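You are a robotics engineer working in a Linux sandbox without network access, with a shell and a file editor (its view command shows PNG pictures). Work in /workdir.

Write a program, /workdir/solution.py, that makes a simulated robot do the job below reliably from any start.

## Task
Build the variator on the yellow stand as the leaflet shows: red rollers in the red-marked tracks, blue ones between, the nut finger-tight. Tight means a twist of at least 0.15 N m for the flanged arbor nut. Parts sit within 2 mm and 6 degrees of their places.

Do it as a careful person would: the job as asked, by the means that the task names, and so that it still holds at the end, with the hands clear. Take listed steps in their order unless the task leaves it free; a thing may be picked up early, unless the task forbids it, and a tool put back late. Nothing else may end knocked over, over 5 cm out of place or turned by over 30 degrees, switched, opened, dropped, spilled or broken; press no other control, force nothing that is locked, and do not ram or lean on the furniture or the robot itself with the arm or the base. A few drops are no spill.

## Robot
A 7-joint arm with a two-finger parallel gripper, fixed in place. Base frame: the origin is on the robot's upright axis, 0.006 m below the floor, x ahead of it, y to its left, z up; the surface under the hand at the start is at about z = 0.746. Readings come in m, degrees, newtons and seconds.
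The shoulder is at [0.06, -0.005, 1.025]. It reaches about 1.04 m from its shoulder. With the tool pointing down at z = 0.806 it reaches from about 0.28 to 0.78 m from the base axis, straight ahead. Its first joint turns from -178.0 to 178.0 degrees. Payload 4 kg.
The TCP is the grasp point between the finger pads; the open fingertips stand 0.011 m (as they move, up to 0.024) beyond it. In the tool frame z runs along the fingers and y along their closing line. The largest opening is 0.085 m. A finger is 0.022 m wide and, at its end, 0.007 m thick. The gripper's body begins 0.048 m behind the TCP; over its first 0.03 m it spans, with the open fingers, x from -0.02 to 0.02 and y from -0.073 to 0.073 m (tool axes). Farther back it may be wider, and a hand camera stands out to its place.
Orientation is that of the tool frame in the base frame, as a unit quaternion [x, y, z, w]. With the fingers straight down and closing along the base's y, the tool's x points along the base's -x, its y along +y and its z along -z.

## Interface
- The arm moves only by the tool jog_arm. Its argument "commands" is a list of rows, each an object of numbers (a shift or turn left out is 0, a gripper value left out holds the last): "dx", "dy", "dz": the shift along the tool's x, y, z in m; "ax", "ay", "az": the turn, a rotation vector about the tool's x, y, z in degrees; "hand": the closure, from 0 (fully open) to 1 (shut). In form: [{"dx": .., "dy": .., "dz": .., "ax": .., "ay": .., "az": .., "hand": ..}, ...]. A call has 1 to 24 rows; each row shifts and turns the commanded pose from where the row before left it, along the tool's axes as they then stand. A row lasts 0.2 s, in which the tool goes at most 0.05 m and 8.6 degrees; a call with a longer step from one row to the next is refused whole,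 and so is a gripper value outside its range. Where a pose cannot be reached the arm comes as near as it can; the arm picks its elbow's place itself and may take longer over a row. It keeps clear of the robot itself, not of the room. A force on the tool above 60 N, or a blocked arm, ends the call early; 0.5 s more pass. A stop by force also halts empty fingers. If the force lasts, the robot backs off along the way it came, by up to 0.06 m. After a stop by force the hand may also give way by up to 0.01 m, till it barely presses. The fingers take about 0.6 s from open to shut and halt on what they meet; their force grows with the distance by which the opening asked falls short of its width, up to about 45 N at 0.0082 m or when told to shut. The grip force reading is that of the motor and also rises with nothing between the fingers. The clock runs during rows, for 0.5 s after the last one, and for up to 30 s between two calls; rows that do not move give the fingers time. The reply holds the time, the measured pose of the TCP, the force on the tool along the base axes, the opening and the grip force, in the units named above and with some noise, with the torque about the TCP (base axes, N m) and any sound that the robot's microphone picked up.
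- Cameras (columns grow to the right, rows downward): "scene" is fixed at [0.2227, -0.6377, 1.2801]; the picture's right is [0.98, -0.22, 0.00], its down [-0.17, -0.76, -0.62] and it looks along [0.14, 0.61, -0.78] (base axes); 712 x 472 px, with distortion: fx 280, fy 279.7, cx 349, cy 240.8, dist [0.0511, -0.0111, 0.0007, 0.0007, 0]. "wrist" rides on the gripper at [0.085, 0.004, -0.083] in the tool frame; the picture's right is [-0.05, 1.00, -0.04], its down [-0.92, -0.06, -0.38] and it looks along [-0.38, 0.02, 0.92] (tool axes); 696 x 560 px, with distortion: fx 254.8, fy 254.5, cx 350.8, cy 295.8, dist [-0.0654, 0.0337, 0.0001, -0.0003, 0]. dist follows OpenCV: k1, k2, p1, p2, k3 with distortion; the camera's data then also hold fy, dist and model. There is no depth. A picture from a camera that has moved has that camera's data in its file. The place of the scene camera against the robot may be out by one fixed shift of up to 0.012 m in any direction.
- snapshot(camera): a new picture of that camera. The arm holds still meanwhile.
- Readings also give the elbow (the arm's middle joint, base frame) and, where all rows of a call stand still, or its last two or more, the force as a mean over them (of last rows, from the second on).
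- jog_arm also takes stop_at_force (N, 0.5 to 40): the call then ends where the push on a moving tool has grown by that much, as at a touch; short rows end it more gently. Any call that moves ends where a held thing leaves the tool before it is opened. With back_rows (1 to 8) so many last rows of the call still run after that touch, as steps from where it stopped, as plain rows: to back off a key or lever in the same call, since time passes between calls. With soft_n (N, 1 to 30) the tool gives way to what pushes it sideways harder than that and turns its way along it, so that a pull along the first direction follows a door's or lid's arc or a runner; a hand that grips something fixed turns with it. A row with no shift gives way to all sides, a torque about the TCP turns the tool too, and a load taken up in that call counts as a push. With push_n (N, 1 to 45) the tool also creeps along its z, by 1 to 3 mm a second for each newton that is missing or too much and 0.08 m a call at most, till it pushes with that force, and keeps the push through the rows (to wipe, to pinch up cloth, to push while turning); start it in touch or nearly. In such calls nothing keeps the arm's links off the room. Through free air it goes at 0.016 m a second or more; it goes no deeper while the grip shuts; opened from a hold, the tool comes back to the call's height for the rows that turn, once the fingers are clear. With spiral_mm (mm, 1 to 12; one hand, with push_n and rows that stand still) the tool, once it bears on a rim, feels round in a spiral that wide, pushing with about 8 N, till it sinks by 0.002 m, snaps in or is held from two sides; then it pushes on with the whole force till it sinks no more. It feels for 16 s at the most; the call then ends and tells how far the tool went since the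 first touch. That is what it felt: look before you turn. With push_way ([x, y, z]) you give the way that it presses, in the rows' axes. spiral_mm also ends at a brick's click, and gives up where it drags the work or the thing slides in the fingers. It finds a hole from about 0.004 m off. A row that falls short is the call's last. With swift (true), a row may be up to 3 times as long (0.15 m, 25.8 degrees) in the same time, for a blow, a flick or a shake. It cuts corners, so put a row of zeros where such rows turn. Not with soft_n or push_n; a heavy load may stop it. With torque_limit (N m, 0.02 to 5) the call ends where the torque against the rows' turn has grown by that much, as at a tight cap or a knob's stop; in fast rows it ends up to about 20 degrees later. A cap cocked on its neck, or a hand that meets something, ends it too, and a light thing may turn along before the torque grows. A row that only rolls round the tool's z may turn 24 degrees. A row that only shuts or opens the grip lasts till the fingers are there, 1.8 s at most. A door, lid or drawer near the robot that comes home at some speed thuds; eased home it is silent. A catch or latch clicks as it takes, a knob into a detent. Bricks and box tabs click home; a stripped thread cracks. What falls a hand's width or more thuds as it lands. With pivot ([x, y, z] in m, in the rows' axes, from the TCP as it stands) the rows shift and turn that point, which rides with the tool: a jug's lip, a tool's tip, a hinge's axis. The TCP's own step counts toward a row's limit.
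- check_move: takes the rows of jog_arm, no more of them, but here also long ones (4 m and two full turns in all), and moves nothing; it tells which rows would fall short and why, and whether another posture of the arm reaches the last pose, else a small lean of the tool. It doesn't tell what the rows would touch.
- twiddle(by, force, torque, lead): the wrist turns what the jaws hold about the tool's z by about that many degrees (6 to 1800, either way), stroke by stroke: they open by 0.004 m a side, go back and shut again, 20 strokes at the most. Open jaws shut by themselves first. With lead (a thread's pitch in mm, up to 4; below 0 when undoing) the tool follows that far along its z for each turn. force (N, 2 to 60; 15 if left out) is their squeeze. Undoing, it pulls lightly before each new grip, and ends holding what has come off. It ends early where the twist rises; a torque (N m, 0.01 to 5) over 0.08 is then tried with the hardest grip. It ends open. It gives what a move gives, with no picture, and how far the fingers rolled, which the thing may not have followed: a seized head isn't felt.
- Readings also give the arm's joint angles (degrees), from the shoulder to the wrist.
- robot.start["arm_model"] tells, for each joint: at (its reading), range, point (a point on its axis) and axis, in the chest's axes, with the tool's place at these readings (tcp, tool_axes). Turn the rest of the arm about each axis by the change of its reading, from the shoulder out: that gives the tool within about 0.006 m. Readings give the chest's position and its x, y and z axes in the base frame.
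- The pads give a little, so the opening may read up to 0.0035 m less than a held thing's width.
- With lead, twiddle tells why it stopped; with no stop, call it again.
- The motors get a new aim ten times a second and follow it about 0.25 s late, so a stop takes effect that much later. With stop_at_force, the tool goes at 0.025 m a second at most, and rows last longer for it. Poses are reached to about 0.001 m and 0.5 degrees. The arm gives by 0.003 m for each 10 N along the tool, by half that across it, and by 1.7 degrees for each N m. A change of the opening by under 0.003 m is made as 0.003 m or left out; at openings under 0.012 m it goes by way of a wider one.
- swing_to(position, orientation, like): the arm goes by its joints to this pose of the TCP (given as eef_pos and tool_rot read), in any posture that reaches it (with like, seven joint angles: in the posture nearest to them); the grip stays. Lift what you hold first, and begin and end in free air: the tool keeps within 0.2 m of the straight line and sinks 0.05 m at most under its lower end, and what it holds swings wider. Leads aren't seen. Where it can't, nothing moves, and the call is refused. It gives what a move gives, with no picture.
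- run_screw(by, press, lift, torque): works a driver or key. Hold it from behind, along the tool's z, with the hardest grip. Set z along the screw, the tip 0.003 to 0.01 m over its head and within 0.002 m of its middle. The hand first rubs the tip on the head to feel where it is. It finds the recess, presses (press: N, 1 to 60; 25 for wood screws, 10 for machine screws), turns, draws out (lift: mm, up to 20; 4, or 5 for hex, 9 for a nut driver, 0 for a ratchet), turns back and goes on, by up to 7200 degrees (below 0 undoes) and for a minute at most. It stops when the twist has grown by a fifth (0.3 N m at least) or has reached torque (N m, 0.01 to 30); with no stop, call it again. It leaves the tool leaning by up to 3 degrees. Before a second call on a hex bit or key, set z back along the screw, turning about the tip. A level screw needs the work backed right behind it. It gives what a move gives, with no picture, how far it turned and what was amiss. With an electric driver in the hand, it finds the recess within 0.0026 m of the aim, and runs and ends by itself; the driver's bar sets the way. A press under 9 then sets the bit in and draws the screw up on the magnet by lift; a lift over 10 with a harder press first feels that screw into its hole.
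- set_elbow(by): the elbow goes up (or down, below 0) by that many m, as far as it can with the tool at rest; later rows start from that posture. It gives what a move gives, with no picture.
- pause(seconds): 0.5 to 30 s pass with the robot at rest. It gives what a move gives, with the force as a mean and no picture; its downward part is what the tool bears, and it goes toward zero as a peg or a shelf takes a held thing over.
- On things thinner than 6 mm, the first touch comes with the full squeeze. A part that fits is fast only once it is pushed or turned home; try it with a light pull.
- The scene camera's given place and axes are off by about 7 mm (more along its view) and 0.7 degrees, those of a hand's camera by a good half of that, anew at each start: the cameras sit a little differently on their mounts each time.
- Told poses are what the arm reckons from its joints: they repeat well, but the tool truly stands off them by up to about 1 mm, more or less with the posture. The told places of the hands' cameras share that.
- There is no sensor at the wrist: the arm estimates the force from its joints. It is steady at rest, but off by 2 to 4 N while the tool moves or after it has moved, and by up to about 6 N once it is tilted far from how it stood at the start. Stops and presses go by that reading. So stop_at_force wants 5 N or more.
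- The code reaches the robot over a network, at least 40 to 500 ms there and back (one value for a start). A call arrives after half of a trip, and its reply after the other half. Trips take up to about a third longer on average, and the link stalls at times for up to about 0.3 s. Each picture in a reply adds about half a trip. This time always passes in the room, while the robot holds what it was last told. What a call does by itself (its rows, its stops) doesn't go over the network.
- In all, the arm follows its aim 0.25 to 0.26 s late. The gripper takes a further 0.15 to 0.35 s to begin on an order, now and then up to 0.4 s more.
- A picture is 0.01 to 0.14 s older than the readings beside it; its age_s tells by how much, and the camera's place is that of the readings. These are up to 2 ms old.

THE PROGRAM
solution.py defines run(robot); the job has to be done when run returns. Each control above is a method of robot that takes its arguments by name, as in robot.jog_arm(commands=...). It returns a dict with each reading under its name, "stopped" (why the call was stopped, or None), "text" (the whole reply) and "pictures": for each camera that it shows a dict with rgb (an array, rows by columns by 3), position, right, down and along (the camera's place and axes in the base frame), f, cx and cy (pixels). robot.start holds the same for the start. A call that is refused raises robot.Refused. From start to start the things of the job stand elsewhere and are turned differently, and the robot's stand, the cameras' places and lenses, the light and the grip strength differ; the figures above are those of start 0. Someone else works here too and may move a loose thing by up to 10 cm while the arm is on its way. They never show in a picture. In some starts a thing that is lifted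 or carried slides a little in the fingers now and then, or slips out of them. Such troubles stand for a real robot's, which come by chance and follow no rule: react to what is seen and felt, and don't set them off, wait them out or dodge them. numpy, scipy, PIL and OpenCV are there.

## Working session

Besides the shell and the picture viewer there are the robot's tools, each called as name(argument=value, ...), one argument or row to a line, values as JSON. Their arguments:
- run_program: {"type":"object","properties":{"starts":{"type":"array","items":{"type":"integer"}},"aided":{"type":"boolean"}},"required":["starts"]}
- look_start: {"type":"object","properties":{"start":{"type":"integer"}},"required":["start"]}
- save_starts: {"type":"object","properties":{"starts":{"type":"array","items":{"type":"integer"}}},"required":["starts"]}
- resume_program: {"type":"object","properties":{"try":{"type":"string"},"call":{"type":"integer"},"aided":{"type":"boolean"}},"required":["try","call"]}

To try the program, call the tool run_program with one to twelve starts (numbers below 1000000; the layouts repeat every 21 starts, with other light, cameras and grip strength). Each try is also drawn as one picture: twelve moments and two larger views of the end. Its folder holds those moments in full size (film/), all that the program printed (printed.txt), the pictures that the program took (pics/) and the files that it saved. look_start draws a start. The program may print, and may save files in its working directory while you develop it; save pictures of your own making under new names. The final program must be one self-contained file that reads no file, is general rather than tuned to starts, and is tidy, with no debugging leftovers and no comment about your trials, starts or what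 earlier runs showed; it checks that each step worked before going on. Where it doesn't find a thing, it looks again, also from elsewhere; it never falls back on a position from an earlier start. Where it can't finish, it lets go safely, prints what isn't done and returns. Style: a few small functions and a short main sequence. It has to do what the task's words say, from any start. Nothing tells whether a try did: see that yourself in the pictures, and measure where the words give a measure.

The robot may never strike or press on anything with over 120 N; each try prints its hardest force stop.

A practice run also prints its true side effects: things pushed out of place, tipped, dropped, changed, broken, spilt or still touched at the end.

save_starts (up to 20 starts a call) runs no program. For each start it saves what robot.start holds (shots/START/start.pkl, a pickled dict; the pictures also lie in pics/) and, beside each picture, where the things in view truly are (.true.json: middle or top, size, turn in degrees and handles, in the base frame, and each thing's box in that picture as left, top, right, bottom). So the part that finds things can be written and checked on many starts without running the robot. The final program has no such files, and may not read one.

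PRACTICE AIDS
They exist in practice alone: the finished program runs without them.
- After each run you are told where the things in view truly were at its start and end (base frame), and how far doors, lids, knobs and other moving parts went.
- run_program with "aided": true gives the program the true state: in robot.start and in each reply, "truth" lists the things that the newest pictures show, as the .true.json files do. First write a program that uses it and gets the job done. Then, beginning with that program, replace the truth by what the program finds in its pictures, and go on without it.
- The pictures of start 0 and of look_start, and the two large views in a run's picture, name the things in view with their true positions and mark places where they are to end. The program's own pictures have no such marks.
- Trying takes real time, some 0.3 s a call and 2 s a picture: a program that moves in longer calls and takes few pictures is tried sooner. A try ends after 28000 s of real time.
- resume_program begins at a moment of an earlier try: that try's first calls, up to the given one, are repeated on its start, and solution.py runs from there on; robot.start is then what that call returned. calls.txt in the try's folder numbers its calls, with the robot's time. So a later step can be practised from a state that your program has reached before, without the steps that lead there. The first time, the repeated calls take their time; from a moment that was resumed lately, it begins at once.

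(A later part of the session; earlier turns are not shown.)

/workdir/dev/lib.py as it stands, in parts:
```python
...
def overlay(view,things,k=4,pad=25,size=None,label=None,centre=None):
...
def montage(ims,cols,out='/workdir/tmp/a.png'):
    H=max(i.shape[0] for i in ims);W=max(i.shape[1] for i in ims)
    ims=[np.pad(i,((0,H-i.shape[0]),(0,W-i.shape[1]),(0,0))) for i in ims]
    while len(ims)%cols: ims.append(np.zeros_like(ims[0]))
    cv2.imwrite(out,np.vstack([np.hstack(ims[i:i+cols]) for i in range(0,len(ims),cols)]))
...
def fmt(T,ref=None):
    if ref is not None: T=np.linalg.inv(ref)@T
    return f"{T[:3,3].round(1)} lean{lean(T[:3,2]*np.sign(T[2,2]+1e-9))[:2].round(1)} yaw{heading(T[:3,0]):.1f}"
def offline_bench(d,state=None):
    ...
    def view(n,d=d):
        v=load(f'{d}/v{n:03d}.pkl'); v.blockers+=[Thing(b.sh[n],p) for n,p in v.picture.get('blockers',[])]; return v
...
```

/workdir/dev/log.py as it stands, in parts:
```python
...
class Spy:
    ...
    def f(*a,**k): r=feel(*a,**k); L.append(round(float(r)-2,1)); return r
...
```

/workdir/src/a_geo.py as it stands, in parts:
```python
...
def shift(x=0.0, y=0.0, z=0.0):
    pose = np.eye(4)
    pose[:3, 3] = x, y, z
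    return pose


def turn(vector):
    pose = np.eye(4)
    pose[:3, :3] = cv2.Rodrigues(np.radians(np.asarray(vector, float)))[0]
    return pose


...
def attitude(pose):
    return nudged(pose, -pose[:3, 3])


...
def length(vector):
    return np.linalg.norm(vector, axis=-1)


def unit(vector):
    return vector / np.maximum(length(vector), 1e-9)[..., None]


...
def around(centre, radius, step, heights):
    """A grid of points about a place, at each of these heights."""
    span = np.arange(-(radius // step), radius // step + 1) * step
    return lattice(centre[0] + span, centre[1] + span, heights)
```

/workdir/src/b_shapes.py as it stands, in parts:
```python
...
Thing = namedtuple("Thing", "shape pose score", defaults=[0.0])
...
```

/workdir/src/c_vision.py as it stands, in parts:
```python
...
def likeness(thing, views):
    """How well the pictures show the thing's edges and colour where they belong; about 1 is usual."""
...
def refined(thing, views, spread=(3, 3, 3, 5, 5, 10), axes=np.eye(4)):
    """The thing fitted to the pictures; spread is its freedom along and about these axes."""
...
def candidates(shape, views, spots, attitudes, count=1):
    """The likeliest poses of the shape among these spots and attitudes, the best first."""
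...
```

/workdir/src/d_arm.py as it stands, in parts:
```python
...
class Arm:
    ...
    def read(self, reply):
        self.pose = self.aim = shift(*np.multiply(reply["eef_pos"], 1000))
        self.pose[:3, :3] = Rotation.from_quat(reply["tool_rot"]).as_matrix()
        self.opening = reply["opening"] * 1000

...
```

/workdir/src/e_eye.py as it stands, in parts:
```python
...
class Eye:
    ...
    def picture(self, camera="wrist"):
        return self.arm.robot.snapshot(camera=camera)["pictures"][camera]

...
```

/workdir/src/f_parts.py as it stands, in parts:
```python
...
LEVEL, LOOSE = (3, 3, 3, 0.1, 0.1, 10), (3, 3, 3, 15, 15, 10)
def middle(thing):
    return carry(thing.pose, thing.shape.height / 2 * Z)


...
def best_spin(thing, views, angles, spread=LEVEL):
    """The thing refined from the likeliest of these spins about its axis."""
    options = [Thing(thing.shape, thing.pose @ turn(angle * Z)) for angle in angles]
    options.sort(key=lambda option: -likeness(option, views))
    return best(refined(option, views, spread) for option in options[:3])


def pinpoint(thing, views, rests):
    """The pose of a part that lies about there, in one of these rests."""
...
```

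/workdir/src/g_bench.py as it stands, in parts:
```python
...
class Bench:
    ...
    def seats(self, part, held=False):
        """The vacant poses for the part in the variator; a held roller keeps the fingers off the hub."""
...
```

run_program(
  starts=[4,6,10],
  aided=true,
)

```text
start 4: the program ran to its end; ended at 678 s after 451 calls; force stops 0; side effects: none; picture: runs/026_start4/film.png
truly, at the start (base frame, m): finned drive face middle [0.733, -0.237, 0.757], turned 67.0 degrees; brass shim middle [0.196, -0.505, 0.752], turned -135.0 degrees; long sliding boss middle [0.498, -0.245, 0.762], turned 149.0 degrees; movable drive face middle [0.55, -0.362, 0.762], turned 151.0 degrees; red weight roller middle [0.19, -0.652, 0.751], turned 144.0 degrees; blue weight roller middle [0.261, -0.602, 0.751], turned 161.0 degrees; red weight roller middle [0.211, -0.612, 0.751], turned -114.0 degrees; blue weight roller middle [0.279, -0.666, 0.751], turned 133.0 degrees; red weight roller middle [0.232, -0.681, 0.751], turned 52.0 degrees; blue weight roller middle [0.291, -0.623, 0.751], turned -68.0 degrees; notched ramp plate middle [0.579, -0.108, 0.758], turned -129.0 degrees; slide guide middle [0.251, -0.76, 0.74], turned 173.0 degrees; slide guide middle [0.111, -0.554, 0.749], turned -23.0 degrees; slide guide middle [0.124, -0.567, 0.749], turned -143.0 degrees; short spacer collar middle [0.361, -0.586, 0.739], turned -34.0 degrees; arbor washer middle [0.096, -0.597, 0.752], turned 51.0 degrees
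truly, at the end (base frame, m): finned drive face middle [0.733, -0.237, 0.757], turned 67.0 degrees; brass shim middle [0.523, -0.51, 0.734], turned -156.0 degrees; long sliding boss middle [0.498, -0.245, 0.762], turned 149.0 degrees; movable drive face middle [0.55, -0.362, 0.762], turned 151.0 degrees; red weight roller middle [0.19, -0.652, 0.751], turned 144.0 degrees; blue weight roller middle [0.261, -0.602, 0.751], turned 161.0 degrees; red weight roller middle [0.211, -0.612, 0.751], turned -114.0 degrees; blue weight roller middle [0.279, -0.666, 0.751], turned 133.0 degrees; red weight roller middle [0.232, -0.681, 0.751], turned 52.0 degrees; blue weight roller middle [0.291, -0.623, 0.751], turned -68.0 degrees; notched ramp plate middle [0.579, -0.108, 0.758], turned -129.0 degrees; slide guide middle [0.251, -0.76, 0.74], turned 173.0 degrees; slide guide middle [0.111, -0.554, 0.749], turned -23.0 degrees; slide guide middle [0.124, -0.567, 0.749], turned -143.0 degrees; short spacer collar middle [0.361, -0.586, 0.739], turned -34.0 degrees; arbor washer middle [0.455, -0.543, 0.734], turned 45.0 degrees
shim press 3 sq 4 tilt 12: width 31.6 short 2.9 F 9.8 -> 1.1 dz 2.3 w 27.2 0.0 -> 27.2 0.1 (1, 0)
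shim press 3 sq 4 tilt 20: width 31.6 short 3.0 F 10.4 -> 8.5 dz 0.8 w 30.5 17.0 -> 30.8 16.7 (25, 0)
trouble it is not where it was seen
shim press 1.5 sq 10 tilt 20: width 31.6 short 15.4 F 2.7 -> 2.4 dz 0.1 w 21.3 0.0 -> 21.3 0.0 (1, 0)
shim press 0 sq 4 tilt 20: width 31.6 short 9.0 F 0.5 -> 0.7 dz 0.4 w 27.2 0.2 -> 27.2 0.2 (1, 0)
shim press 3 sq 3 tilt -20: width 31.6 short 3.7 F 10.4 -> 3.2 dz 1.7 w 28.8 0.5 -> 28.3 0.0 (1, 0)
shim press 6 sq 4 tilt 20: width 31.6 short 8.1 F 2.2 -> 2.9 dz 0.8 w 28.0 0.1 -> 28.0 0.1 (1, 0)
shim press 3 sq 4 tilt 7: width 31.6 short 3.5 F 6.0 -> 6.1 dz 1.2 w 28.8 0.1 -> 27.7 0.1 (1, 0)
trouble it is not clear how it lies
washer press 3 sq 4 tilt 12: width 27.6 short 3.0 F 12.2 -> 13.3 dz 2.3 w 20.7 3.2 -> 24.1 0.1 (1, 0)
washer press 3 sq 4 tilt 20: width 27.6 short 3.3 F 11.3 -> 2.9 dz 2.3 w 23.5 0.6 -> 23.5 0.0 (1, 0)
washer press 3 sq 4 tilt 30: width 27.6 short 2.6 F 11.4 -> 12.6 dz 0.4 w 27.2 15.9 -> 27.2 15.3 (26, 0)
washer press 1.5 sq 10 tilt 20: width 27.6 short 3.0 F 7.9 -> 7.6 dz 0.4 w 26.9 25.1 -> 26.9 24.9 (26, 0)
washer press 0 sq 4 tilt 20: width 27.6 short 2.6 F 7.1 -> 8.2 dz 0.9 w 27.2 15.2 -> 27.2 15.5 (29, 0)
washer press 3 sq 3 tilt -20: width 27.6 short 16.2 F 1.9 -> 1.9 dz -0.1 w 24.9 0.0 -> 24.9 0.2 (1, 0)
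washer press 6 sq 4 tilt 20: width 27.6 short 3.2 F 14.8 -> 13.7 dz 0.5 w 27.2 15.9 -> 27.2 15.2 (22, 0)
washer press 3 sq 4 tilt 7: width 27.6 short 2.4 F 8.3 -> 8.8 dz 0.7 w 27.2 16.4 -> 27.2 16.3 (25, 0)
washer press 3 sq 10 tilt 30: width 27.6 short 3.2 F 13.5 -> 12.4 dz 0.4 w 27.2 26.6 -> 27.2 26.2 (25, 0)
The variator is built and its nut is tight.

start 6: the program ran to its end; ended at 616 s after 432 calls; force stops 0; side effects: none; picture: runs/026_start6/film.png
truly, at the start (base frame, m): finned drive face middle [0.695, -0.235, 0.766], turned 87.0 degrees; brass shim middle [0.202, -0.533, 0.761], turned -129.0 degrees; long sliding boss middle [0.427, -0.203, 0.771], turned -169.0 degrees; movable drive face middle [0.456, -0.316, 0.771], turned -4.0 degrees; red weight roller middle [0.352, -0.647, 0.76], turned -105.0 degrees; blue weight roller middle [0.28, -0.597, 0.76], turned 51.0 degrees; red weight roller middle [0.132, -0.579, 0.76], turned -108.0 degrees; blue weight roller middle [0.294, -0.668, 0.76], turned -133.0 degrees; red weight roller middle [0.311, -0.763, 0.749], turned 140.0 degrees; blue weight roller middle [0.235, -0.684, 0.76], turned -128.0 degrees; notched ramp plate middle [0.539, -0.145, 0.768], turned -9.0 degrees; slide guide middle [0.254, -0.662, 0.758], turned 33.0 degrees; slide guide middle [0.175, -0.578, 0.758], turned 55.0 degrees; slide guide middle [0.189, -0.503, 0.758], turned 13.0 degrees; short spacer collar middle [0.243, -0.735, 0.757], turned -101.0 degrees; flanged arbor nut middle [0.172, -0.621, 0.758], turned -108.0 degrees
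truly, at the end (base frame, m): finned drive face middle [0.695, -0.235, 0.766], turned 87.0 degrees; brass shim middle [0.387, -0.339, 0.743], turned -107.0 degrees; long sliding boss middle [0.427, -0.203, 0.771], turned -169.0 degrees; movable drive face middle [0.462, -0.317, 0.773], turned -18.0 degrees; red weight roller middle [0.352, -0.647, 0.76], turned -105.0 degrees; blue weight roller middle [0.28, -0.597, 0.76], turned 51.0 degrees; red weight roller middle [0.132, -0.579, 0.76], turned -109.0 degrees; blue weight roller middle [0.294, -0.668, 0.76], turned -133.0 degrees; red weight roller middle [0.311, -0.763, 0.749], turned 140.0 degrees; blue weight roller middle [0.235, -0.684, 0.76], turned -128.0 degrees; notched ramp plate middle [0.539, -0.145, 0.768], turned -9.0 degrees; slide guide middle [0.254, -0.662, 0.758], turned 33.0 degrees; slide guide middle [0.175, -0.578, 0.758], turned 55.0 degrees; slide guide middle [0.189, -0.503, 0.758], turned 12.0 degrees; short spacer collar middle [0.243, -0.735, 0.757], turned -101.0 degrees; arbor washer middle [0.324, -0.408, 0.743], turned 77.0 degrees
shim press 3 sq 4 tilt 12: width 31.5 short 3.3 F 14.1 -> 13.2 dz 0.5 w 30.4 15.2 -> 30.4 16.0 (25, 1)
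shim press 3 sq 4 tilt 20: width 31.5 short 2.7 F 11.5 -> 9.1 dz 0.6 w 30.4 15.6 -> 30.4 15.1 (25, 1)
shim press 3 sq 4 tilt 30: width 31.5 short 3.1 F 7.0 -> 6.8 dz 0.4 w 30.8 15.4 -> 30.8 15.8 (28, 0)
trouble it is not where it was seen
shim press 0 sq 4 tilt 20: width 31.5 short 4.8 F 2.7 -> 3.4 dz 2.3 w 27.2 0.1 -> 27.2 0.1 (1, 0)
shim press 3 sq 3 tilt -20: width 31.5 short 3.4 F 12.8 -> 11.8 dz 0.5 w 30.8 15.2 -> 30.8 15.7 (25, 0)
shim press 6 sq 4 tilt 20: width 31.5 short 8.8 F 3.7 -> 4.4 dz 1.1 w 27.2 0.1 -> 27.2 0.2 (1, 0)
shim press 3 sq 4 tilt 7: width 31.5 short 12.3 F 5.6 -> 4.1 dz -1.0 w 27.6 0.0 -> 27.6 0.0 (1, 0)
shim press 3 sq 10 tilt 30: width 31.5 short 3.5 F 7.4 -> 7.2 dz 0.6 w 30.4 25.4 -> 30.4 25.3 (28, 0)
washer press 3 sq 4 tilt 12: width 27.6 short 2.9 F 10.2 -> 11.6 dz 0.4 w 27.2 15.6 -> 21.6 0.1 (1, 0)
washer press 3 sq 4 tilt 20: width 27.6 short 3.4 F 12.7 -> 13.4 dz 0.5 w 27.2 15.8 -> 27.2 16.2 (25, 0)
washer press 3 sq 4 tilt 30: width 27.6 short 3.1 F 10.3 -> 11.4 dz 0.4 w 26.8 14.3 -> 20.0 0.1 (1, 0)
washer press 1.5 sq 10 tilt 20: width 27.6 short 3.8 F 2.0 -> 5.8 dz 0.4 w 27.2 25.0 -> 27.2 25.5 (29, 0)
washer press 0 sq 4 tilt 20: width 27.6 short 3.0 F 5.6 -> 6.1 dz 0.4 w 27.2 15.3 -> 27.2 15.7 (29, 0)
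washer press 3 sq 3 tilt -20: width 27.6 short 2.9 F 7.6 -> 7.1 dz 0.4 w 27.2 14.8 -> 27.2 14.6 (28, 0)
washer press 6 sq 4 tilt 20: width 27.6 short 3.4 F 19.1 -> 21.2 dz 0.4 w 27.2 15.0 -> 27.2 15.4 (22, 0)
washer press 3 sq 4 tilt 7: width 27.6 short 3.2 F 6.6 -> 6.2 dz 0.6 w 27.2 15.5 -> 27.2 15.9 (28, 0)
washer press 3 sq 10 tilt 30: width 27.6 short 3.4 F 7.4 -> 5.5 dz 0.4 w 27.2 24.7 -> 27.2 24.8 (29, 0)
The variator is built and its nut is tight.

start 10: the program ran to its end; ended at 587 s after 437 calls; force stops 0; side effects: none; picture: runs/026_start10/film.png
truly, at the start (base frame, m): finned drive face middle [0.709, -0.23, 0.758], turned -68.0 degrees; brass shim middle [0.232, -0.565, 0.753], turned -111.0 degrees; long sliding boss middle [0.542, -0.24, 0.763], turned 136.0 degrees; movable drive face middle [0.621, -0.331, 0.763], turned -79.0 degrees; red weight roller middle [0.397, -0.619, 0.752], turned -18.0 degrees; blue weight roller middle [0.354, -0.681, 0.753], turned -9.0 degrees; red weight roller middle [0.296, -0.587, 0.753], turned 162.0 degrees; blue weight roller middle [0.329, -0.565, 0.753], turned 42.0 degrees; red weight roller middle [0.316, -0.612, 0.753], turned -154.0 degrees; blue weight roller middle [0.311, -0.697, 0.753], turned -18.0 degrees; notched ramp plate middle [0.603, -0.146, 0.76], turned 100.0 degrees; slide guide middle [0.354, -0.644, 0.751], turned -23.0 degrees; slide guide middle [0.378, -0.592, 0.751], turned -73.0 degrees; slide guide middle [0.351, -0.711, 0.751], turned 174.0 degrees; short spacer collar middle [0.272, -0.614, 0.75], turned 148.0 degrees; arbor washer middle [0.188, -0.693, 0.754], turned -85.0 degrees
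truly, at the end (base frame, m): finned drive face middle [0.709, -0.23, 0.758], turned -68.0 degrees; brass shim middle [0.354, -0.374, 0.736], turned -92.0 degrees; long sliding boss middle [0.542, -0.24, 0.763], turned 136.0 degrees; movable drive face middle [0.621, -0.331, 0.763], turned -79.0 degrees; red weight roller middle [0.397, -0.619, 0.753], turned -18.0 degrees; blue weight roller middle [0.354, -0.681, 0.753], turned -9.0 degrees; red weight roller middle [0.296, -0.587, 0.753], turned 162.0 degrees; blue weight roller middle [0.329, -0.565, 0.753], turned 42.0 degrees; red weight roller middle [0.316, -0.612, 0.753], turned -154.0 degrees; blue weight roller middle [0.311, -0.697, 0.753], turned -18.0 degrees; notched ramp plate middle [0.603, -0.146, 0.76], turned 100.0 degrees; slide guide middle [0.354, -0.644, 0.751], turned -23.0 degrees; slide guide middle [0.378, -0.592, 0.751], turned -73.0 degrees; slide guide middle [0.351, -0.711, 0.751], turned 174.0 degrees; short spacer collar middle [0.272, -0.614, 0.75], turned 148.0 degrees; arbor washer middle [0.548, -0.42, 0.736], turned -48.0 degrees
shim press 3 sq 4 tilt 12: width 31.3 short 3.0 F 11.3 -> 10.9 dz 0.2 w 30.4 17.3 -> 30.4 16.3 (26, 1)
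shim press 3 sq 4 tilt 20: width 31.3 short 3.0 F 7.2 -> 7.2 dz 0.6 w 30.4 17.3 -> 30.4 17.3 (29, 0)
shim press 3 sq 4 tilt 30: width 31.3 short 3.6 F 13.6 -> 14.2 dz 0.7 w 30.4 17.1 -> 30.4 17.0 (25, 0)
shim press 1.5 sq 10 tilt 20: width 31.3 short 3.0 F 2.8 -> 3.0 dz 0.5 w 30.4 34.0 -> 30.4 33.6 (30, 0)
shim press 0 sq 4 tilt 20: width 31.3 short 2.9 F -0.5 -> 1.7 dz 0.4 w 30.4 17.0 -> 30.4 17.1 (31, 0)
shim press 3 sq 3 tilt -20: width 31.3 short 30.0 F 2.5 -> 2.0 dz -0.4 w 28.1 0.0 -> 28.1 0.0 (2, 0)
shim press 6 sq 4 tilt 20: width 31.3 short 2.9 F 12.6 -> 13.1 dz 0.8 w 30.4 17.4 -> 25.1 0.0 (2, 0)
shim press 3 sq 4 tilt 7: width 31.3 short 2.2 F 6.0 -> 9.8 dz 2.0 w 27.0 1.5 -> 26.2 0.1 (2, 0)
shim press 3 sq 10 tilt 30: width 31.3 short 3.4 F 12.8 -> 14.8 dz 1.4 w 21.7 11.1 -> 21.3 0.0 (2, 0)
washer press 3 sq 4 tilt 12: width 27.4 short 2.8 F 8.7 -> 6.9 dz 0.3 w 27.4 17.5 -> 22.0 0.0 (2, 0)
washer press 3 sq 4 tilt 20: width 27.4 short 3.4 F 9.5 -> 9.1 dz 0.2 w 27.0 17.5 -> 27.0 16.9 (25, 0)
washer press 3 sq 4 tilt 30: width 27.4 short 3.1 F 8.6 -> 8.2 dz 0.4 w 27.0 17.1 -> 27.0 17.1 (26, 0)
washer press 1.5 sq 10 tilt 20: width 27.4 short 3.1 F 2.2 -> 3.2 dz 0.5 w 27.0 40.0 -> 27.0 39.7 (30, 0)
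washer press 0 sq 4 tilt 20: width 27.4 short 3.1 F 4.8 -> 4.6 dz 0.4 w 27.0 16.4 -> 27.0 16.7 (29, 0)
washer press 3 sq 3 tilt -20: width 27.4 short 15.6 F -0.6 -> -0.6 dz -0.1 w 24.7 0.1 -> 24.7 0.0 (2, 0)
washer press 6 sq 4 tilt 20: width 27.4 short 3.0 F 8.8 -> 8.0 dz 0.2 w 27.0 17.3 -> 27.0 17.3 (26, 0)
washer press 3 sq 4 tilt 7: width 27.4 short 2.4 F 7.1 -> 8.5 dz 0.1 w 27.0 17.5 -> 27.0 17.5 (26, 0)
washer press 3 sq 10 tilt 30: width 27.4 short 3.0 F 9.3 -> 7.3 dz 0.5 w 27.0 39.7 -> 27.0 40.2 (25, 0)
The variator is built and its nut is tight.
```

```bash
cd /workdir
dev/lg 024_start7 | grep -n "red roller" | cut -c1-150 | sed -n 1,32p
```

```text
9:[27] look_for red roller 7s 0.97 [ 170. -699. 17.] t90 0.95 [ 191. -672. 17.] t90 0.90 [ 191. -758. 17.] t90 
63:[198] ATTEMPT red roller
64:[198] grasp red roller 0.95 [ 190.6 -671.6 17.4] r684 t90 | tilt 0 yaw 53 w 13.0 0s
65:[206] grasp red roller 1.10 [ 189.8 -671.4 14.9] r684 t90 truth[-0. -1.3 -2.9] t0 | tilt 0 yaw -37 w 16.3 0s
66:[214] grasp red roller 0.93 [ 190.5 -671.3 16.8] r684 t90 truth[ 0.7 0.4 -0.9] t0 | tilt 0 yaw 51 w 13.0 0s
67:[222] grasp red roller 1.14 [ 189.4 -671.4 9.6] r684 t90 truth[-0.2 -1.7 -8.2] t0 | tilt 0 yaw -37 w 16.3 0s
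68:[230] grasp red roller 1.09 [ 190.8 -671.2 16.4] r684 t90 truth[ 0.5 0.6 -1.3] t0 | tilt 0 yaw 54 w 13.0 0s
70:[230] ATTEMPT red roller
72:[238] look_for red roller 5s 0.96 [ 191. -671. 15.] t90 
73:[238] grasp red roller 0.96 [ 190.6 -671.4 15.3] r684 t90 | tilt 0 yaw -37 w 16.3 0s
74:[245] grasp red roller 1.07 [ 190.8 -671. 15.8] r684 t90 truth[ 0.6 0.8 -1.9] t0 | tilt 0 yaw 52 w 13.0 0s
75:[253] grasp red roller 1.08 [ 189.6 -671.2 13.2] r684 t90 truth[ 0. -1.6 -4.6] t0 | tilt 0 yaw -38 w 16.3 0s
76:[261] grasp red roller 1.09 [ 190.8 -671.3 16.6] r684 t90 truth[ 0.5 0.6 -1.2] t0 | tilt 0 yaw 52 w 13.0 0s
77:[269] grasp red roller 1.10 [ 189. -671.5 9.2] r684 t90 truth[-0.5 -2. -8.6] t0 | tilt 0 yaw -38 w 16.3 0s
79:[269] ATTEMPT red roller
81:[277] look_for red roller 5s 0.95 [ 191. -672. 15.] t90 
82:[277] grasp red roller 0.95 [ 190.6 -671.6 15.5] r684 t90 | tilt 0 yaw -37 w 16.3 0s
83:[284] grasp red roller 1.06 [ 190.7 -671.2 16.3] r684 t90 truth[ 0.6 0.6 -1.5] t0 | tilt 0 yaw 52 w 13.0 0s
84:[292] grasp red roller 1.16 [ 189.4 -671.4 9.5] r684 t90 truth[-0.2 -1.7 -8.3] t0 | tilt 0 yaw -38 w 16.3 0s
85:[300] grasp red roller 1.09 [ 190.7 -671.3 16.5] r684 t90 truth[ 0.5 0.5 -1.3] t0 | tilt 0 yaw 53 w 13.0 0s
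86:[308] grasp red roller 1.08 [ 189.8 -671.6 14. ] r684 t90 truth[-0.2 -1.3 -3.8] t0 | tilt 0 yaw -37 w 16.3 0s
88:[308] ATTEMPT red roller
90:[316] look_for red roller 4s 0.95 [ 191. -672. 16.] t90 
91:[316] grasp red roller 0.95 [ 190.5 -671.8 16.5] r684 t90 | tilt -5 yaw 53 w 13.0 0s
92:[323] grasp red roller 1.16 [ 189.6 -671.2 14.4] r684 t90 truth[ 0. -1.6 -3.3] t0 | tilt 0 yaw -38 w 16.3 0s
93:[331] grasp red roller 1.07 [ 190.9 -671.1 16.3] r684 t90 truth[ 0.5 0.8 -1.4] t0 | tilt 0 yaw 52 w 13.0 0s
94:[339] grasp red roller 1.16 [ 189. -671.3 8.4] r684 t90 truth[-0.2 -2.1 -9.4] t0 | tilt 0 yaw -37 w 16.3 0s
95:[347] grasp red roller 1.06 [ 190.8 -671.2 16.6] r684 t90 truth[ 0.5 0.6 -1.1] t0 | tilt 0 yaw 52 w 13.0 0s
97:[347] ATTEMPT red roller
99:[355] look_for red roller 5s 0.96 [ 191. -672. 16.] t90 
100:[355] grasp red roller 0.96 [ 190.6 -671.6 15.6] r684 t90 | tilt 0 yaw -38 w 16.3 0s
101:[362] grasp red roller 0.95 [ 190.7 -671.4 16.6] r684 t90 truth[ 0.5 0.4 -1.1] t0 | tilt 0 yaw 53 w 13.0 0s
```

```bash
cd /workdir && ls runs/024_start7/v2[0-3]*.pkl | tr '\n' ' '; cat > tmp/t3.py <<'E'
exec(open('dev/lib.py').read())
d='runs/024_start7'
b=offline_bench(d,198)
t=min(b.loose,key=lambda t:length(middle(t)[:2]-[190,-671]))
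ims=[]
ns=sorted(int(f[-7:-4]) for f in glob.glob(d+'/v2[0-3]*.pkl'))
for pair in (ns[0:2],ns[2:4],ns[4:6]):
    V=[b.view(n) for n in pair]
    print([v.pose[:3,3]-middle(t) for v in V], np.degrees(np.arccos(unit(V[0].pose[:3,3]-middle(t))@unit(V[1].pose[:3,3]-middle(t)))))
    s=pinpoint(t,V,t.shape.kind.rests); print(middle(s)-b.foot*Z,s.score,[likeness(s,[v]) for v in V])
    r=refined(t,V,LEVEL); print(middle(r)-b.foot*Z,r.score,[likeness(r,[v]) for v in V])
    for v in V: ims+=[overlay(v,[s,r],size=330)]
montage(ims,6)
E
python3 tmp/t3.py
```

```text
runs/024_start7/v203.pkl runs/024_start7/v206.pkl runs/024_start7/v211.pkl runs/024_start7/v214.pkl runs/024_start7/v219.pkl runs/024_start7/v222.pkl runs/024_start7/v227.pkl runs/024_start7/v230.pkl runs/024_start7/v234.pkl runs/024_start7/v236.pkl runs/024_start7/v238.pkl [array([ 29.78,  -4.61, 164.38]), array([ 82.98, -31.31, 131.79])] 23.859373410451877
[ 189.82 -671.44   14.86] 1.098379669667406 [np.float64(1.135209360996199), np.float64(0.975742067479633)]
[ 189.85 -671.45   15.06] 1.1004281616702447 [np.float64(1.1338974572225005), np.float64(0.9807988937352959)]
[array([ -5.6 , -28.3 , 162.33]), array([-31.9 , -81.5 , 128.42])] 24.413718675071646
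[ 190.56 -671.38   16.92] 0.9386804851353046 [np.float64(0.9231526693058721), np.float64(1.0808818399063511)]
[ 190.56 -671.38   16.92] 1.0429783168170281 [np.float64(0.9231526693059421), np.float64(1.0808818399063238)]
[array([ 28.19,  -4.22, 163.62]), array([ 81.21, -33.04, 131.64])] 24.158632988131824
[ 189.84 -671.58   14.49] 1.061481939601256 [np.float64(1.15864917509532), np.float64(0.8017107256681723)]
[ 189.85 -671.59   14.51] 1.059564806254234 [np.float64(1.157282615545978), np.float64(0.7992548114428438)]
```

View /workdir/tmp/a.png

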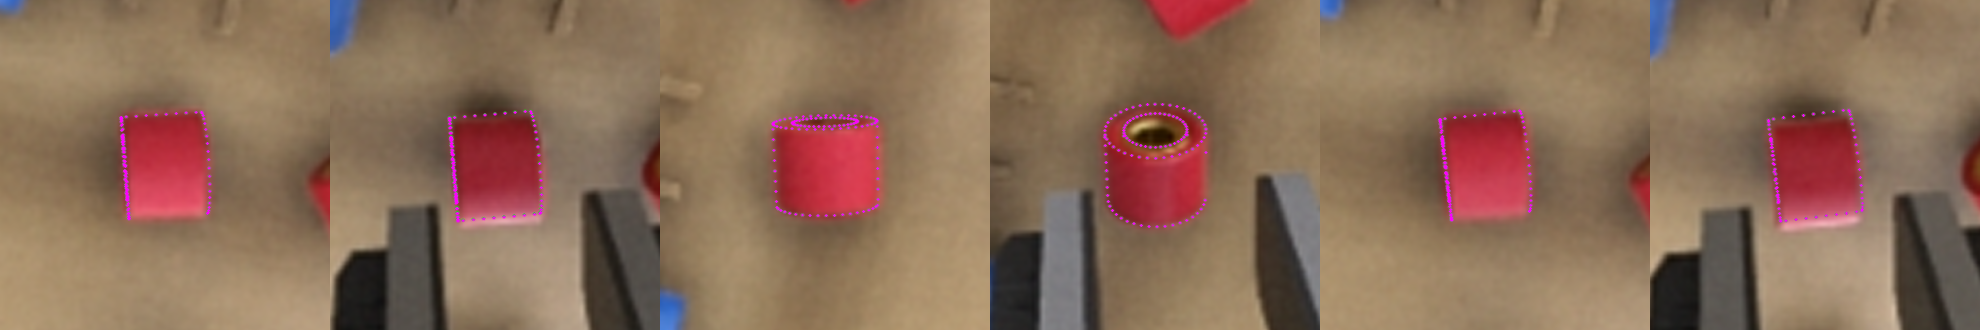

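```bash
cd /workdir && grep -B7 -A3 -m2 "REFUSED" runs/024_start6/log.txt | sed 's/ M \[[^]]*\]//' | tr -s ' ' | cut -c1-330; grep -h REFUSED runs/02*/log.txt | cut -d' ' -f2- | cut -c1-200 | sort | uniq -c
```

```text
[342] jog_arm 7 {'stop_at_force': 7} [ 304. -759.6 770.5] F [0.9, -1.2, 1.1] w 24.0 0.1 q347 [-3.9, 50.4, -116.5] t 636.7 
[343] jog_arm 1 [ 303.9 -759.6 770.6] F [0.9, -1.3, 1.4] w 17.6 22.6 q347 [-3.9, 50.4, -116.5] t 638.0 
[344] jog_arm 3 [ 304.6 -758.8 800.3] F [0.3, -0.7, 0.9] w 17.6 22.8 q347 [-2.9, 50.3, -118.0] t 639.2 
[344] TROUBLE it cannot be built in as it is held
[344] ATTEMPT red roller
[344] LAY_DOWN
[345] jog_arm 5 [ 305.2 -758.7 941.5] F [-0.6, -1.0, -0.1] w 17.6 22.6 q347 [0.1, 41.2, -127.3] t 641.0 
[345] REFUSED swing_to it found no way there; nothing moved
[345] REFUSED swing_to it found no way there; nothing moved
[345] TROUBLE the robot refused a move (it found no way there; nothing moved)
[345] ATTEMPT red roller
[345] LAY_DOWN
     44 REFUSED swing_to it found no way there; nothing moved
```

```bash
cd /workdir && grep -h "look_for" runs/024_*/log.txt | tr -s ' ' | grep -v '^\[27\]' | python3 -c "
import sys,re
for l in sys.stdin:
    for m in re.finditer(r'(\d\.\d\d) \[([^\]]+)\] t(\d+)',l):
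        z=float(m[2].split()[2])
        if z>30 or float(m[1])<.7: print(l.split()[0],' '.join(l.split()[2:4]),m[0])
" | head -30; python3 dev/sum.py 024_start4 | cut -c1-160 | sed -n '/slide guide/,$p' | head -50
```

```text
[91] boss 3s 0.53 [ 235. -567. 10.] t6
[98] boss 15s 0.86 [ 391. -452. 101.] t87
[105] boss 12s 0.68 [ 436. -463. 102.] t93
[112] boss 13s 0.74 [ 426. -421. 37.] t113
[424] slide guide 0.64 [ 124. -566. 17.] t0
[431] slide guide 0.83 [ 296. -492. 87.] t112
[464] slide guide 0.65 [ 125. -566. 16.] t0
[250] red roller 0.59 [ 266. -439. 3.] t90
   slide guide: [407] grasp slide guide 0.72 [ 124.1 -566.1 16.5] r570 t0 truth[-0. 0.1 0.3] t0 | tilt -0 yaw -59 w 15.8 1s
   [409] TROUBLE something is in the way of the fingers
   [409] TROUBLE there is no way to take it
   [409] SEEK
   [417] look_for slide guide 14s 0.83 [ 124. -566. 15.] t0
   [417] TROUBLE there is no way to take it
   [417] SEEK
   [424] look_for slide guide 13s 0.64 [ 124. -566. 17.] t0
   [424] TROUBLE there is no way to take it
   [424] SEEK
   [431] look_for slide guide 36s 0.83 [ 296. -492. 87.] t112
   [435] TROUBLE it is not where it was seen
   [435] SEEK
   [443] look_for slide guide 10s 0.86 [ 124. -566. 16.] t0
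   [443] TROUBLE there is no way to take it
   [443] SEEK
   [450] look_for slide guide 10s 0.85 [ 124. -566. 16.] t0
   [450] TROUBLE there is no way to take it
   [450] SEEK
   [457] look_for slide guide 10s 0.80 [ 124. -566. 15.] t0
   [457] TROUBLE there is no way to take it
   [457] SEEK
   [464] look_for slide guide 11s 0.65 [ 125. -566. 16.] t0
   [464] TROUBLE there is no way to take it
   [464] SKIPPED slide guide
   collar: [471] grasp collar 0.78 [ 361. -585.5 4.4] r658 t0 truth[ 0.4 0.2 -1.8] t0 | tilt -0 yaw 1 w 25.6 0s
   [480] hold [-1. 0.2 0. ] [ 0.1 -2.4 0. ] 0.46 truth[ 1.2 0.3 -2.9] t0
   [492] insert [7.9, 7.3, 7.5, 7.2, 8.7, -1.3]
   washer: [512] TROUBLE FAULT park
   [512] LAY_DOWN
   [519] grasp washer 0.00 [ 447.9 -540.3 6.2] r665 t0 truth[ 56.3 352. -13. ] t0 | tilt 0 yaw -36 w 27.6 0s
   [532] TROUBLE the fingers missed it
   [532] SEEK
   [540] look_for washer 2s 1.03 [ 443. -539. 3.] t0
   [552] TROUBLE the fingers missed it
   [552] SEEK
   [560] look_for washer 2s 1.04 [ 453. -543. 3.] t0
   [572] TROUBLE the fingers missed it
   [572] SEEK
   [580] look_for washer 2s 1.04 [ 449. -543. 3.] t0
   [592] TROUBLE the fingers missed it
   [592] SKIPPED washer
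   nut: [622] END cpu 326 mem 330 spin -1.1 | SKIPPED shim
SKIPPED slide guide
SKIPPED washer
The variator is built 
```

```bash
cd /workdir && ls runs/024_start4/ | grep -E "state(39|40|41)|v(39|40|41|46|47)" | tr '\n' ' '; grep "^\[40[0-9]\]" runs/024_start4/log.txt | sed 's/ M \[[^]]*\]//' | tr -s ' ' | cut -c1-150; cat > tmp/t4.py <<'E'
exec(open('dev/lib.py').read())
d='runs/024_start4'
b=offline_bench(d,sorted(glob.glob(d+'/state39*')+glob.glob(d+'/state400*'))[-1])
G=[t for t in b.loose if 'guide' in t.shape.kind.name]
for t in G: print(fmt(t.pose))
t=min(G,key=lambda t:length(middle(t)[:2]-[124,-566]))
ims=[]
V=[b.view(n) for n in (404,407)]
print([x for x in V[0].picture['truth'] if 'guide' in x['name']])
s=pinpoint(t,V,t.shape.kind.rests)
for v in V+[b.view(415)]: ims+=[overlay(v,[s]+[g for g in G if g is not t],size=400,pad=50)]
c=[t for t in b.loose if 'collar' in t.shape.kind.name][0]
V=[b.view(n) for n in (468,471)]
s=pinpoint(c,V,c.shape.kind.rests); print(middle(c)-b.foot*Z,middle(s)-b.foot*Z)
for v in V: ims+=[overlay(v,[s],size=400,pad=20)]
montage(ims,5)
E
python3 tmp/t4.py
```

```text
state399.pkl state409.pkl state417.pkl v394.pkl v397.pkl v399.pkl v404.pkl v407.pkl v413.pkl v415.pkl v417.pkl v460.pkl v462.pkl v464.pkl v468.pkl v471.pkl v478.pkl [400] jog_arm 2 [ 257.5 -464.7 933.5] F [0.1, -0.1, 0.0] w 45.6 0.1 q347 [2.3, 84.5, 56.9] t 617.0 
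[401] swing_to 0 [ 170.5 -527. 932.5] F [0.0, -1.4, 1.2] w 45.6 0.2 q347 [2.3, 76.6, -59.6] t 623.6 
[402] jog_arm 1 [ 170.5 -527. 932.5] F [0.0, -1.4, 1.2] w 22.4 0.1 q347 [2.3, 76.6, -59.6] t 624.9 
[403] jog_arm 4 [ 170.1 -527.8 828.7] F [-2.6, -0.1, 0.0] w 22.4 0.0 q347 [3.6, 84.0, -59.4] t 627.2 
[405] jog_arm 3 [ 124.9 -566.6 817.9] F [-1.3, -0.6, 0.7] w 22.4 0.1 q347 [2.1, 76.8, -55.0] t 629.3 
[406] jog_arm 5 {'stop_at_force': 7} [ 124.8 -566.3 795.1] F [-1.5, -1.5, 0.7] w 22.4 0.0 q347 [2.1, 77.9, -54.5] t 630.9 
[407] grasp slide guide 0.72 [ 124.1 -566.1 16.5] r570 t0 truth[-0. 0.1 0.3] t0 | tilt -0 yaw -59 w 15.8 1s
[408] jog_arm 1 [ 123.5 -565.5 792.2] F [-1.3, -1.2, 0.3] w 22.4 0.1 q347 [2.8, 78.4, -56.6] t 634.7 
[409] jog_arm 7 {'stop_at_force': 7} [ 123.7 -566.6 780. ] F [-2.3, -1.4, 0.8] w 22.7 0.8 q347 [3.0, 78.4, -56.4] t 636.9 STOP
[409] TROUBLE something is in the way of the fingers
[409] ATTEMPT slide guide
[409] TROUBLE there is no way to take it
[409] ATTEMPT slide guide
[409] SEEK
[ 111.1 -553.8  741.6] lean[0. 0.] yaw-23.9
[ 251.9 -760.1  732.4] lean[-0.  0.] yaw173.7
[ 124.8 -566.1  741.3] lean[-0. -0.] yaw-139.4
[{'name': 'slide guide', 'centre': [0.251, -0.76, 0.74], 'size': [0.011, 0.016, 0.014], 'yaw': 173.0, 'tilt': 0, 'foot_top_z': [0.733, 0.747]}, {'name': 'slide guide', 'centre': [0.11, -0.554, 0.749], 'size': [0.011, 0.016, 0.014], 'yaw': -23.0, 'tilt': 0, 'foot_top_z': [0.742, 0.756]}, {'name': 'slide guide', 'centre': [0.124, -0.566, 0.749], 'size': [0.011, 0.016, 0.014], 'yaw': -143.0, 'tilt': 0, 'foot_top_z': [0.742, 0.756]}]
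[ 361.17 -585.84    5.84] [ 361.01 -585.51    4.4 ]
```

View /workdir/tmp/a.png

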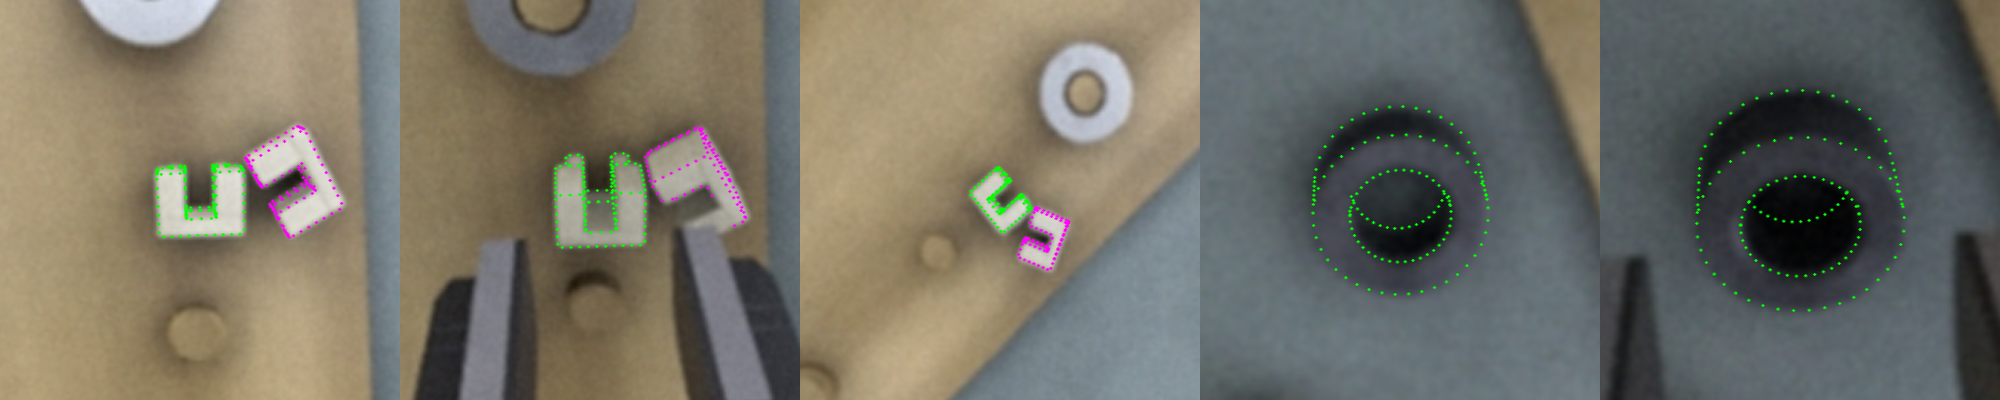

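```bash
cd /workdir && dev/lg 024_start7 | sed -n '/ATTEMPT slide/,/ATTEMPT collar/p' | cut -c1-170
```

```text
[674] ATTEMPT slide guide
[674] grasp slide guide 0.87 [ 220.4 -567.6 7.6] r590 t0 | tilt -0 yaw 30 w 14.8 0s
[682] grasp slide guide 1.04 [ 219. -566.8 5.7] r589 t6 truth[ 1.6 -1.2 -1. ] t0 | tilt -1 yaw 33 w 14.8 0s
[691] register [ 0.2 0.1 -0.1] face [ 0. -0.2 -0.1] [-0. 0. -0.2] 0.65 spin 1.2
[691] hold [0.4 0. 0. ] [ 0.1 1.4 -0.1] 0.28 truth[ 1.8 -0.5 -1.2] t6
[694] insert [-0.7]
[702] confirm [ 0.2 -1.1 -0.4] 0.01 1.01 truth[0.5 0.3 0.2] t0
[702] ATTEMPT slide guide
[702] grasp slide guide 0.87 [ 148.7 -649.9 15.7] r656 t0 | tilt -0 yaw 55 w 14.8 0s
[710] grasp slide guide 0.98 [ 148.1 -649.2 14.3] r655 t0 truth[ 0.7 -0.6 -1.4] t0 | tilt -0 yaw 55 w 14.8 0s
[719] register [-0.3 -0.2 -0.1] face [ 0.5 -0.7 0.1] [-0. -0. -0.2] 0.76 spin 1.0
[719] hold [-0.3 -0. -0. ] [ 0. 0.7 -0.8] 0.29 truth[ 2. -0.6 -1.3] t0
[722] insert [-1.1]
[730] confirm [-0.8 -0.1 -0.5] 0.92 truth[0.8 0.1 0.1] t0
[730] ATTEMPT slide guide
[730] grasp slide guide 0.63 [ 190.5 -859.5 6.7] r869 t0 | tilt 45 yaw -37 w 10.6 0s
[738] grasp slide guide 1.03 [ 191.6 -859.7 7.1] r870 t0 truth[-0.9 0. -0.3] t0 | tilt 45 yaw -38 w 10.6 0s
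[742] TROUBLE it cannot be built in as it is held
[742] ATTEMPT slide guide
[742] LAY_DOWN
[743] REFUSED swing_to it found no way there; nothing moved
[750] grasp slide guide 0.00 [ 286.5 -442.3 6.7] r497 t0 truth[ 42.6 -75.4 -73.8] t0 | tilt -0 yaw -42 w 14.8 0s
[758] grasp slide guide 0.69 [ 285.7 -442.3 6.5] r497 t0 truth[ 0.6 -0.5 -0.3] t0 | tilt -0 yaw -41 w 14.8 0s
[767] register [-0.2 -0.5 1. ] face [-0.4 -0.4 0.2] [ 0. 0. -0.2] 0.75 spin 0.8
[767] hold [6.2 0. 4.5] [-0.4 -1.6 -0. ] 0.51 truth[-6.1 -0.5 -5.7] t0
[769] insert [-2.5]
[777] confirm [-0.3 -0.3 0. ] 0.70 truth[2.6 1.6 1.4] t23
[777] ATTEMPT collar
```

```bash
cd /workdir && cat > tmp/t5.py <<'E'
exec(open('dev/lib.py').read())
d='runs/024_start7'
b=offline_bench(d,742)
part=b.sh['slide guide']; seat=b.seats(part)[0]
ns=[n for n in sorted(int(f[-7:-4]) for f in glob.glob(d+'/v7[67]*.pkl')) if n>=767]
V=[b.view(n) for n in ns[1:4]]
home=best_spin(Thing(part,seat),V,[0],(2,2,.3,.1,.1,3))
spots = around(seat[:3, 3], 4, 1, seat[2, 3] + np.arange(12))
found = refined(*candidates(part, V, spots, [attitude(home.pose)]), V, LOOSE)
f2=refined(found,V,LOOSE)
for t in (home,found,f2): print(fmt(t.pose,seat),t.score)
ims=[overlay(v,[home,f2],size=400,pad=30) for v in V]
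v=b.view(767); t=[t for t in v.picture['truth'] if 'guide' in t['name']]; t=max(t,key=lambda t:t['centre'][2])
th=Thing(part,shift(*np.array(t['centre'])*1000)@turn(t['yaw']*Z)@shift(z=-part.height/2))
ims.append(overlay(v,th,size=400,pad=30))
montage(ims,4)
E
python3 tmp/t5.py
```

```text
[0.4 0.1 0.1] lean[-0.  0.] yaw2.2 0.8262487293965473
[-2.3 -0.2  1.3] lean[-1.8 11.9] yaw2.9 0.9380141698461466
[-4.5 -0.2  1.7] lean[-2.2 22.3] yaw1.8 1.0666531238369144
```

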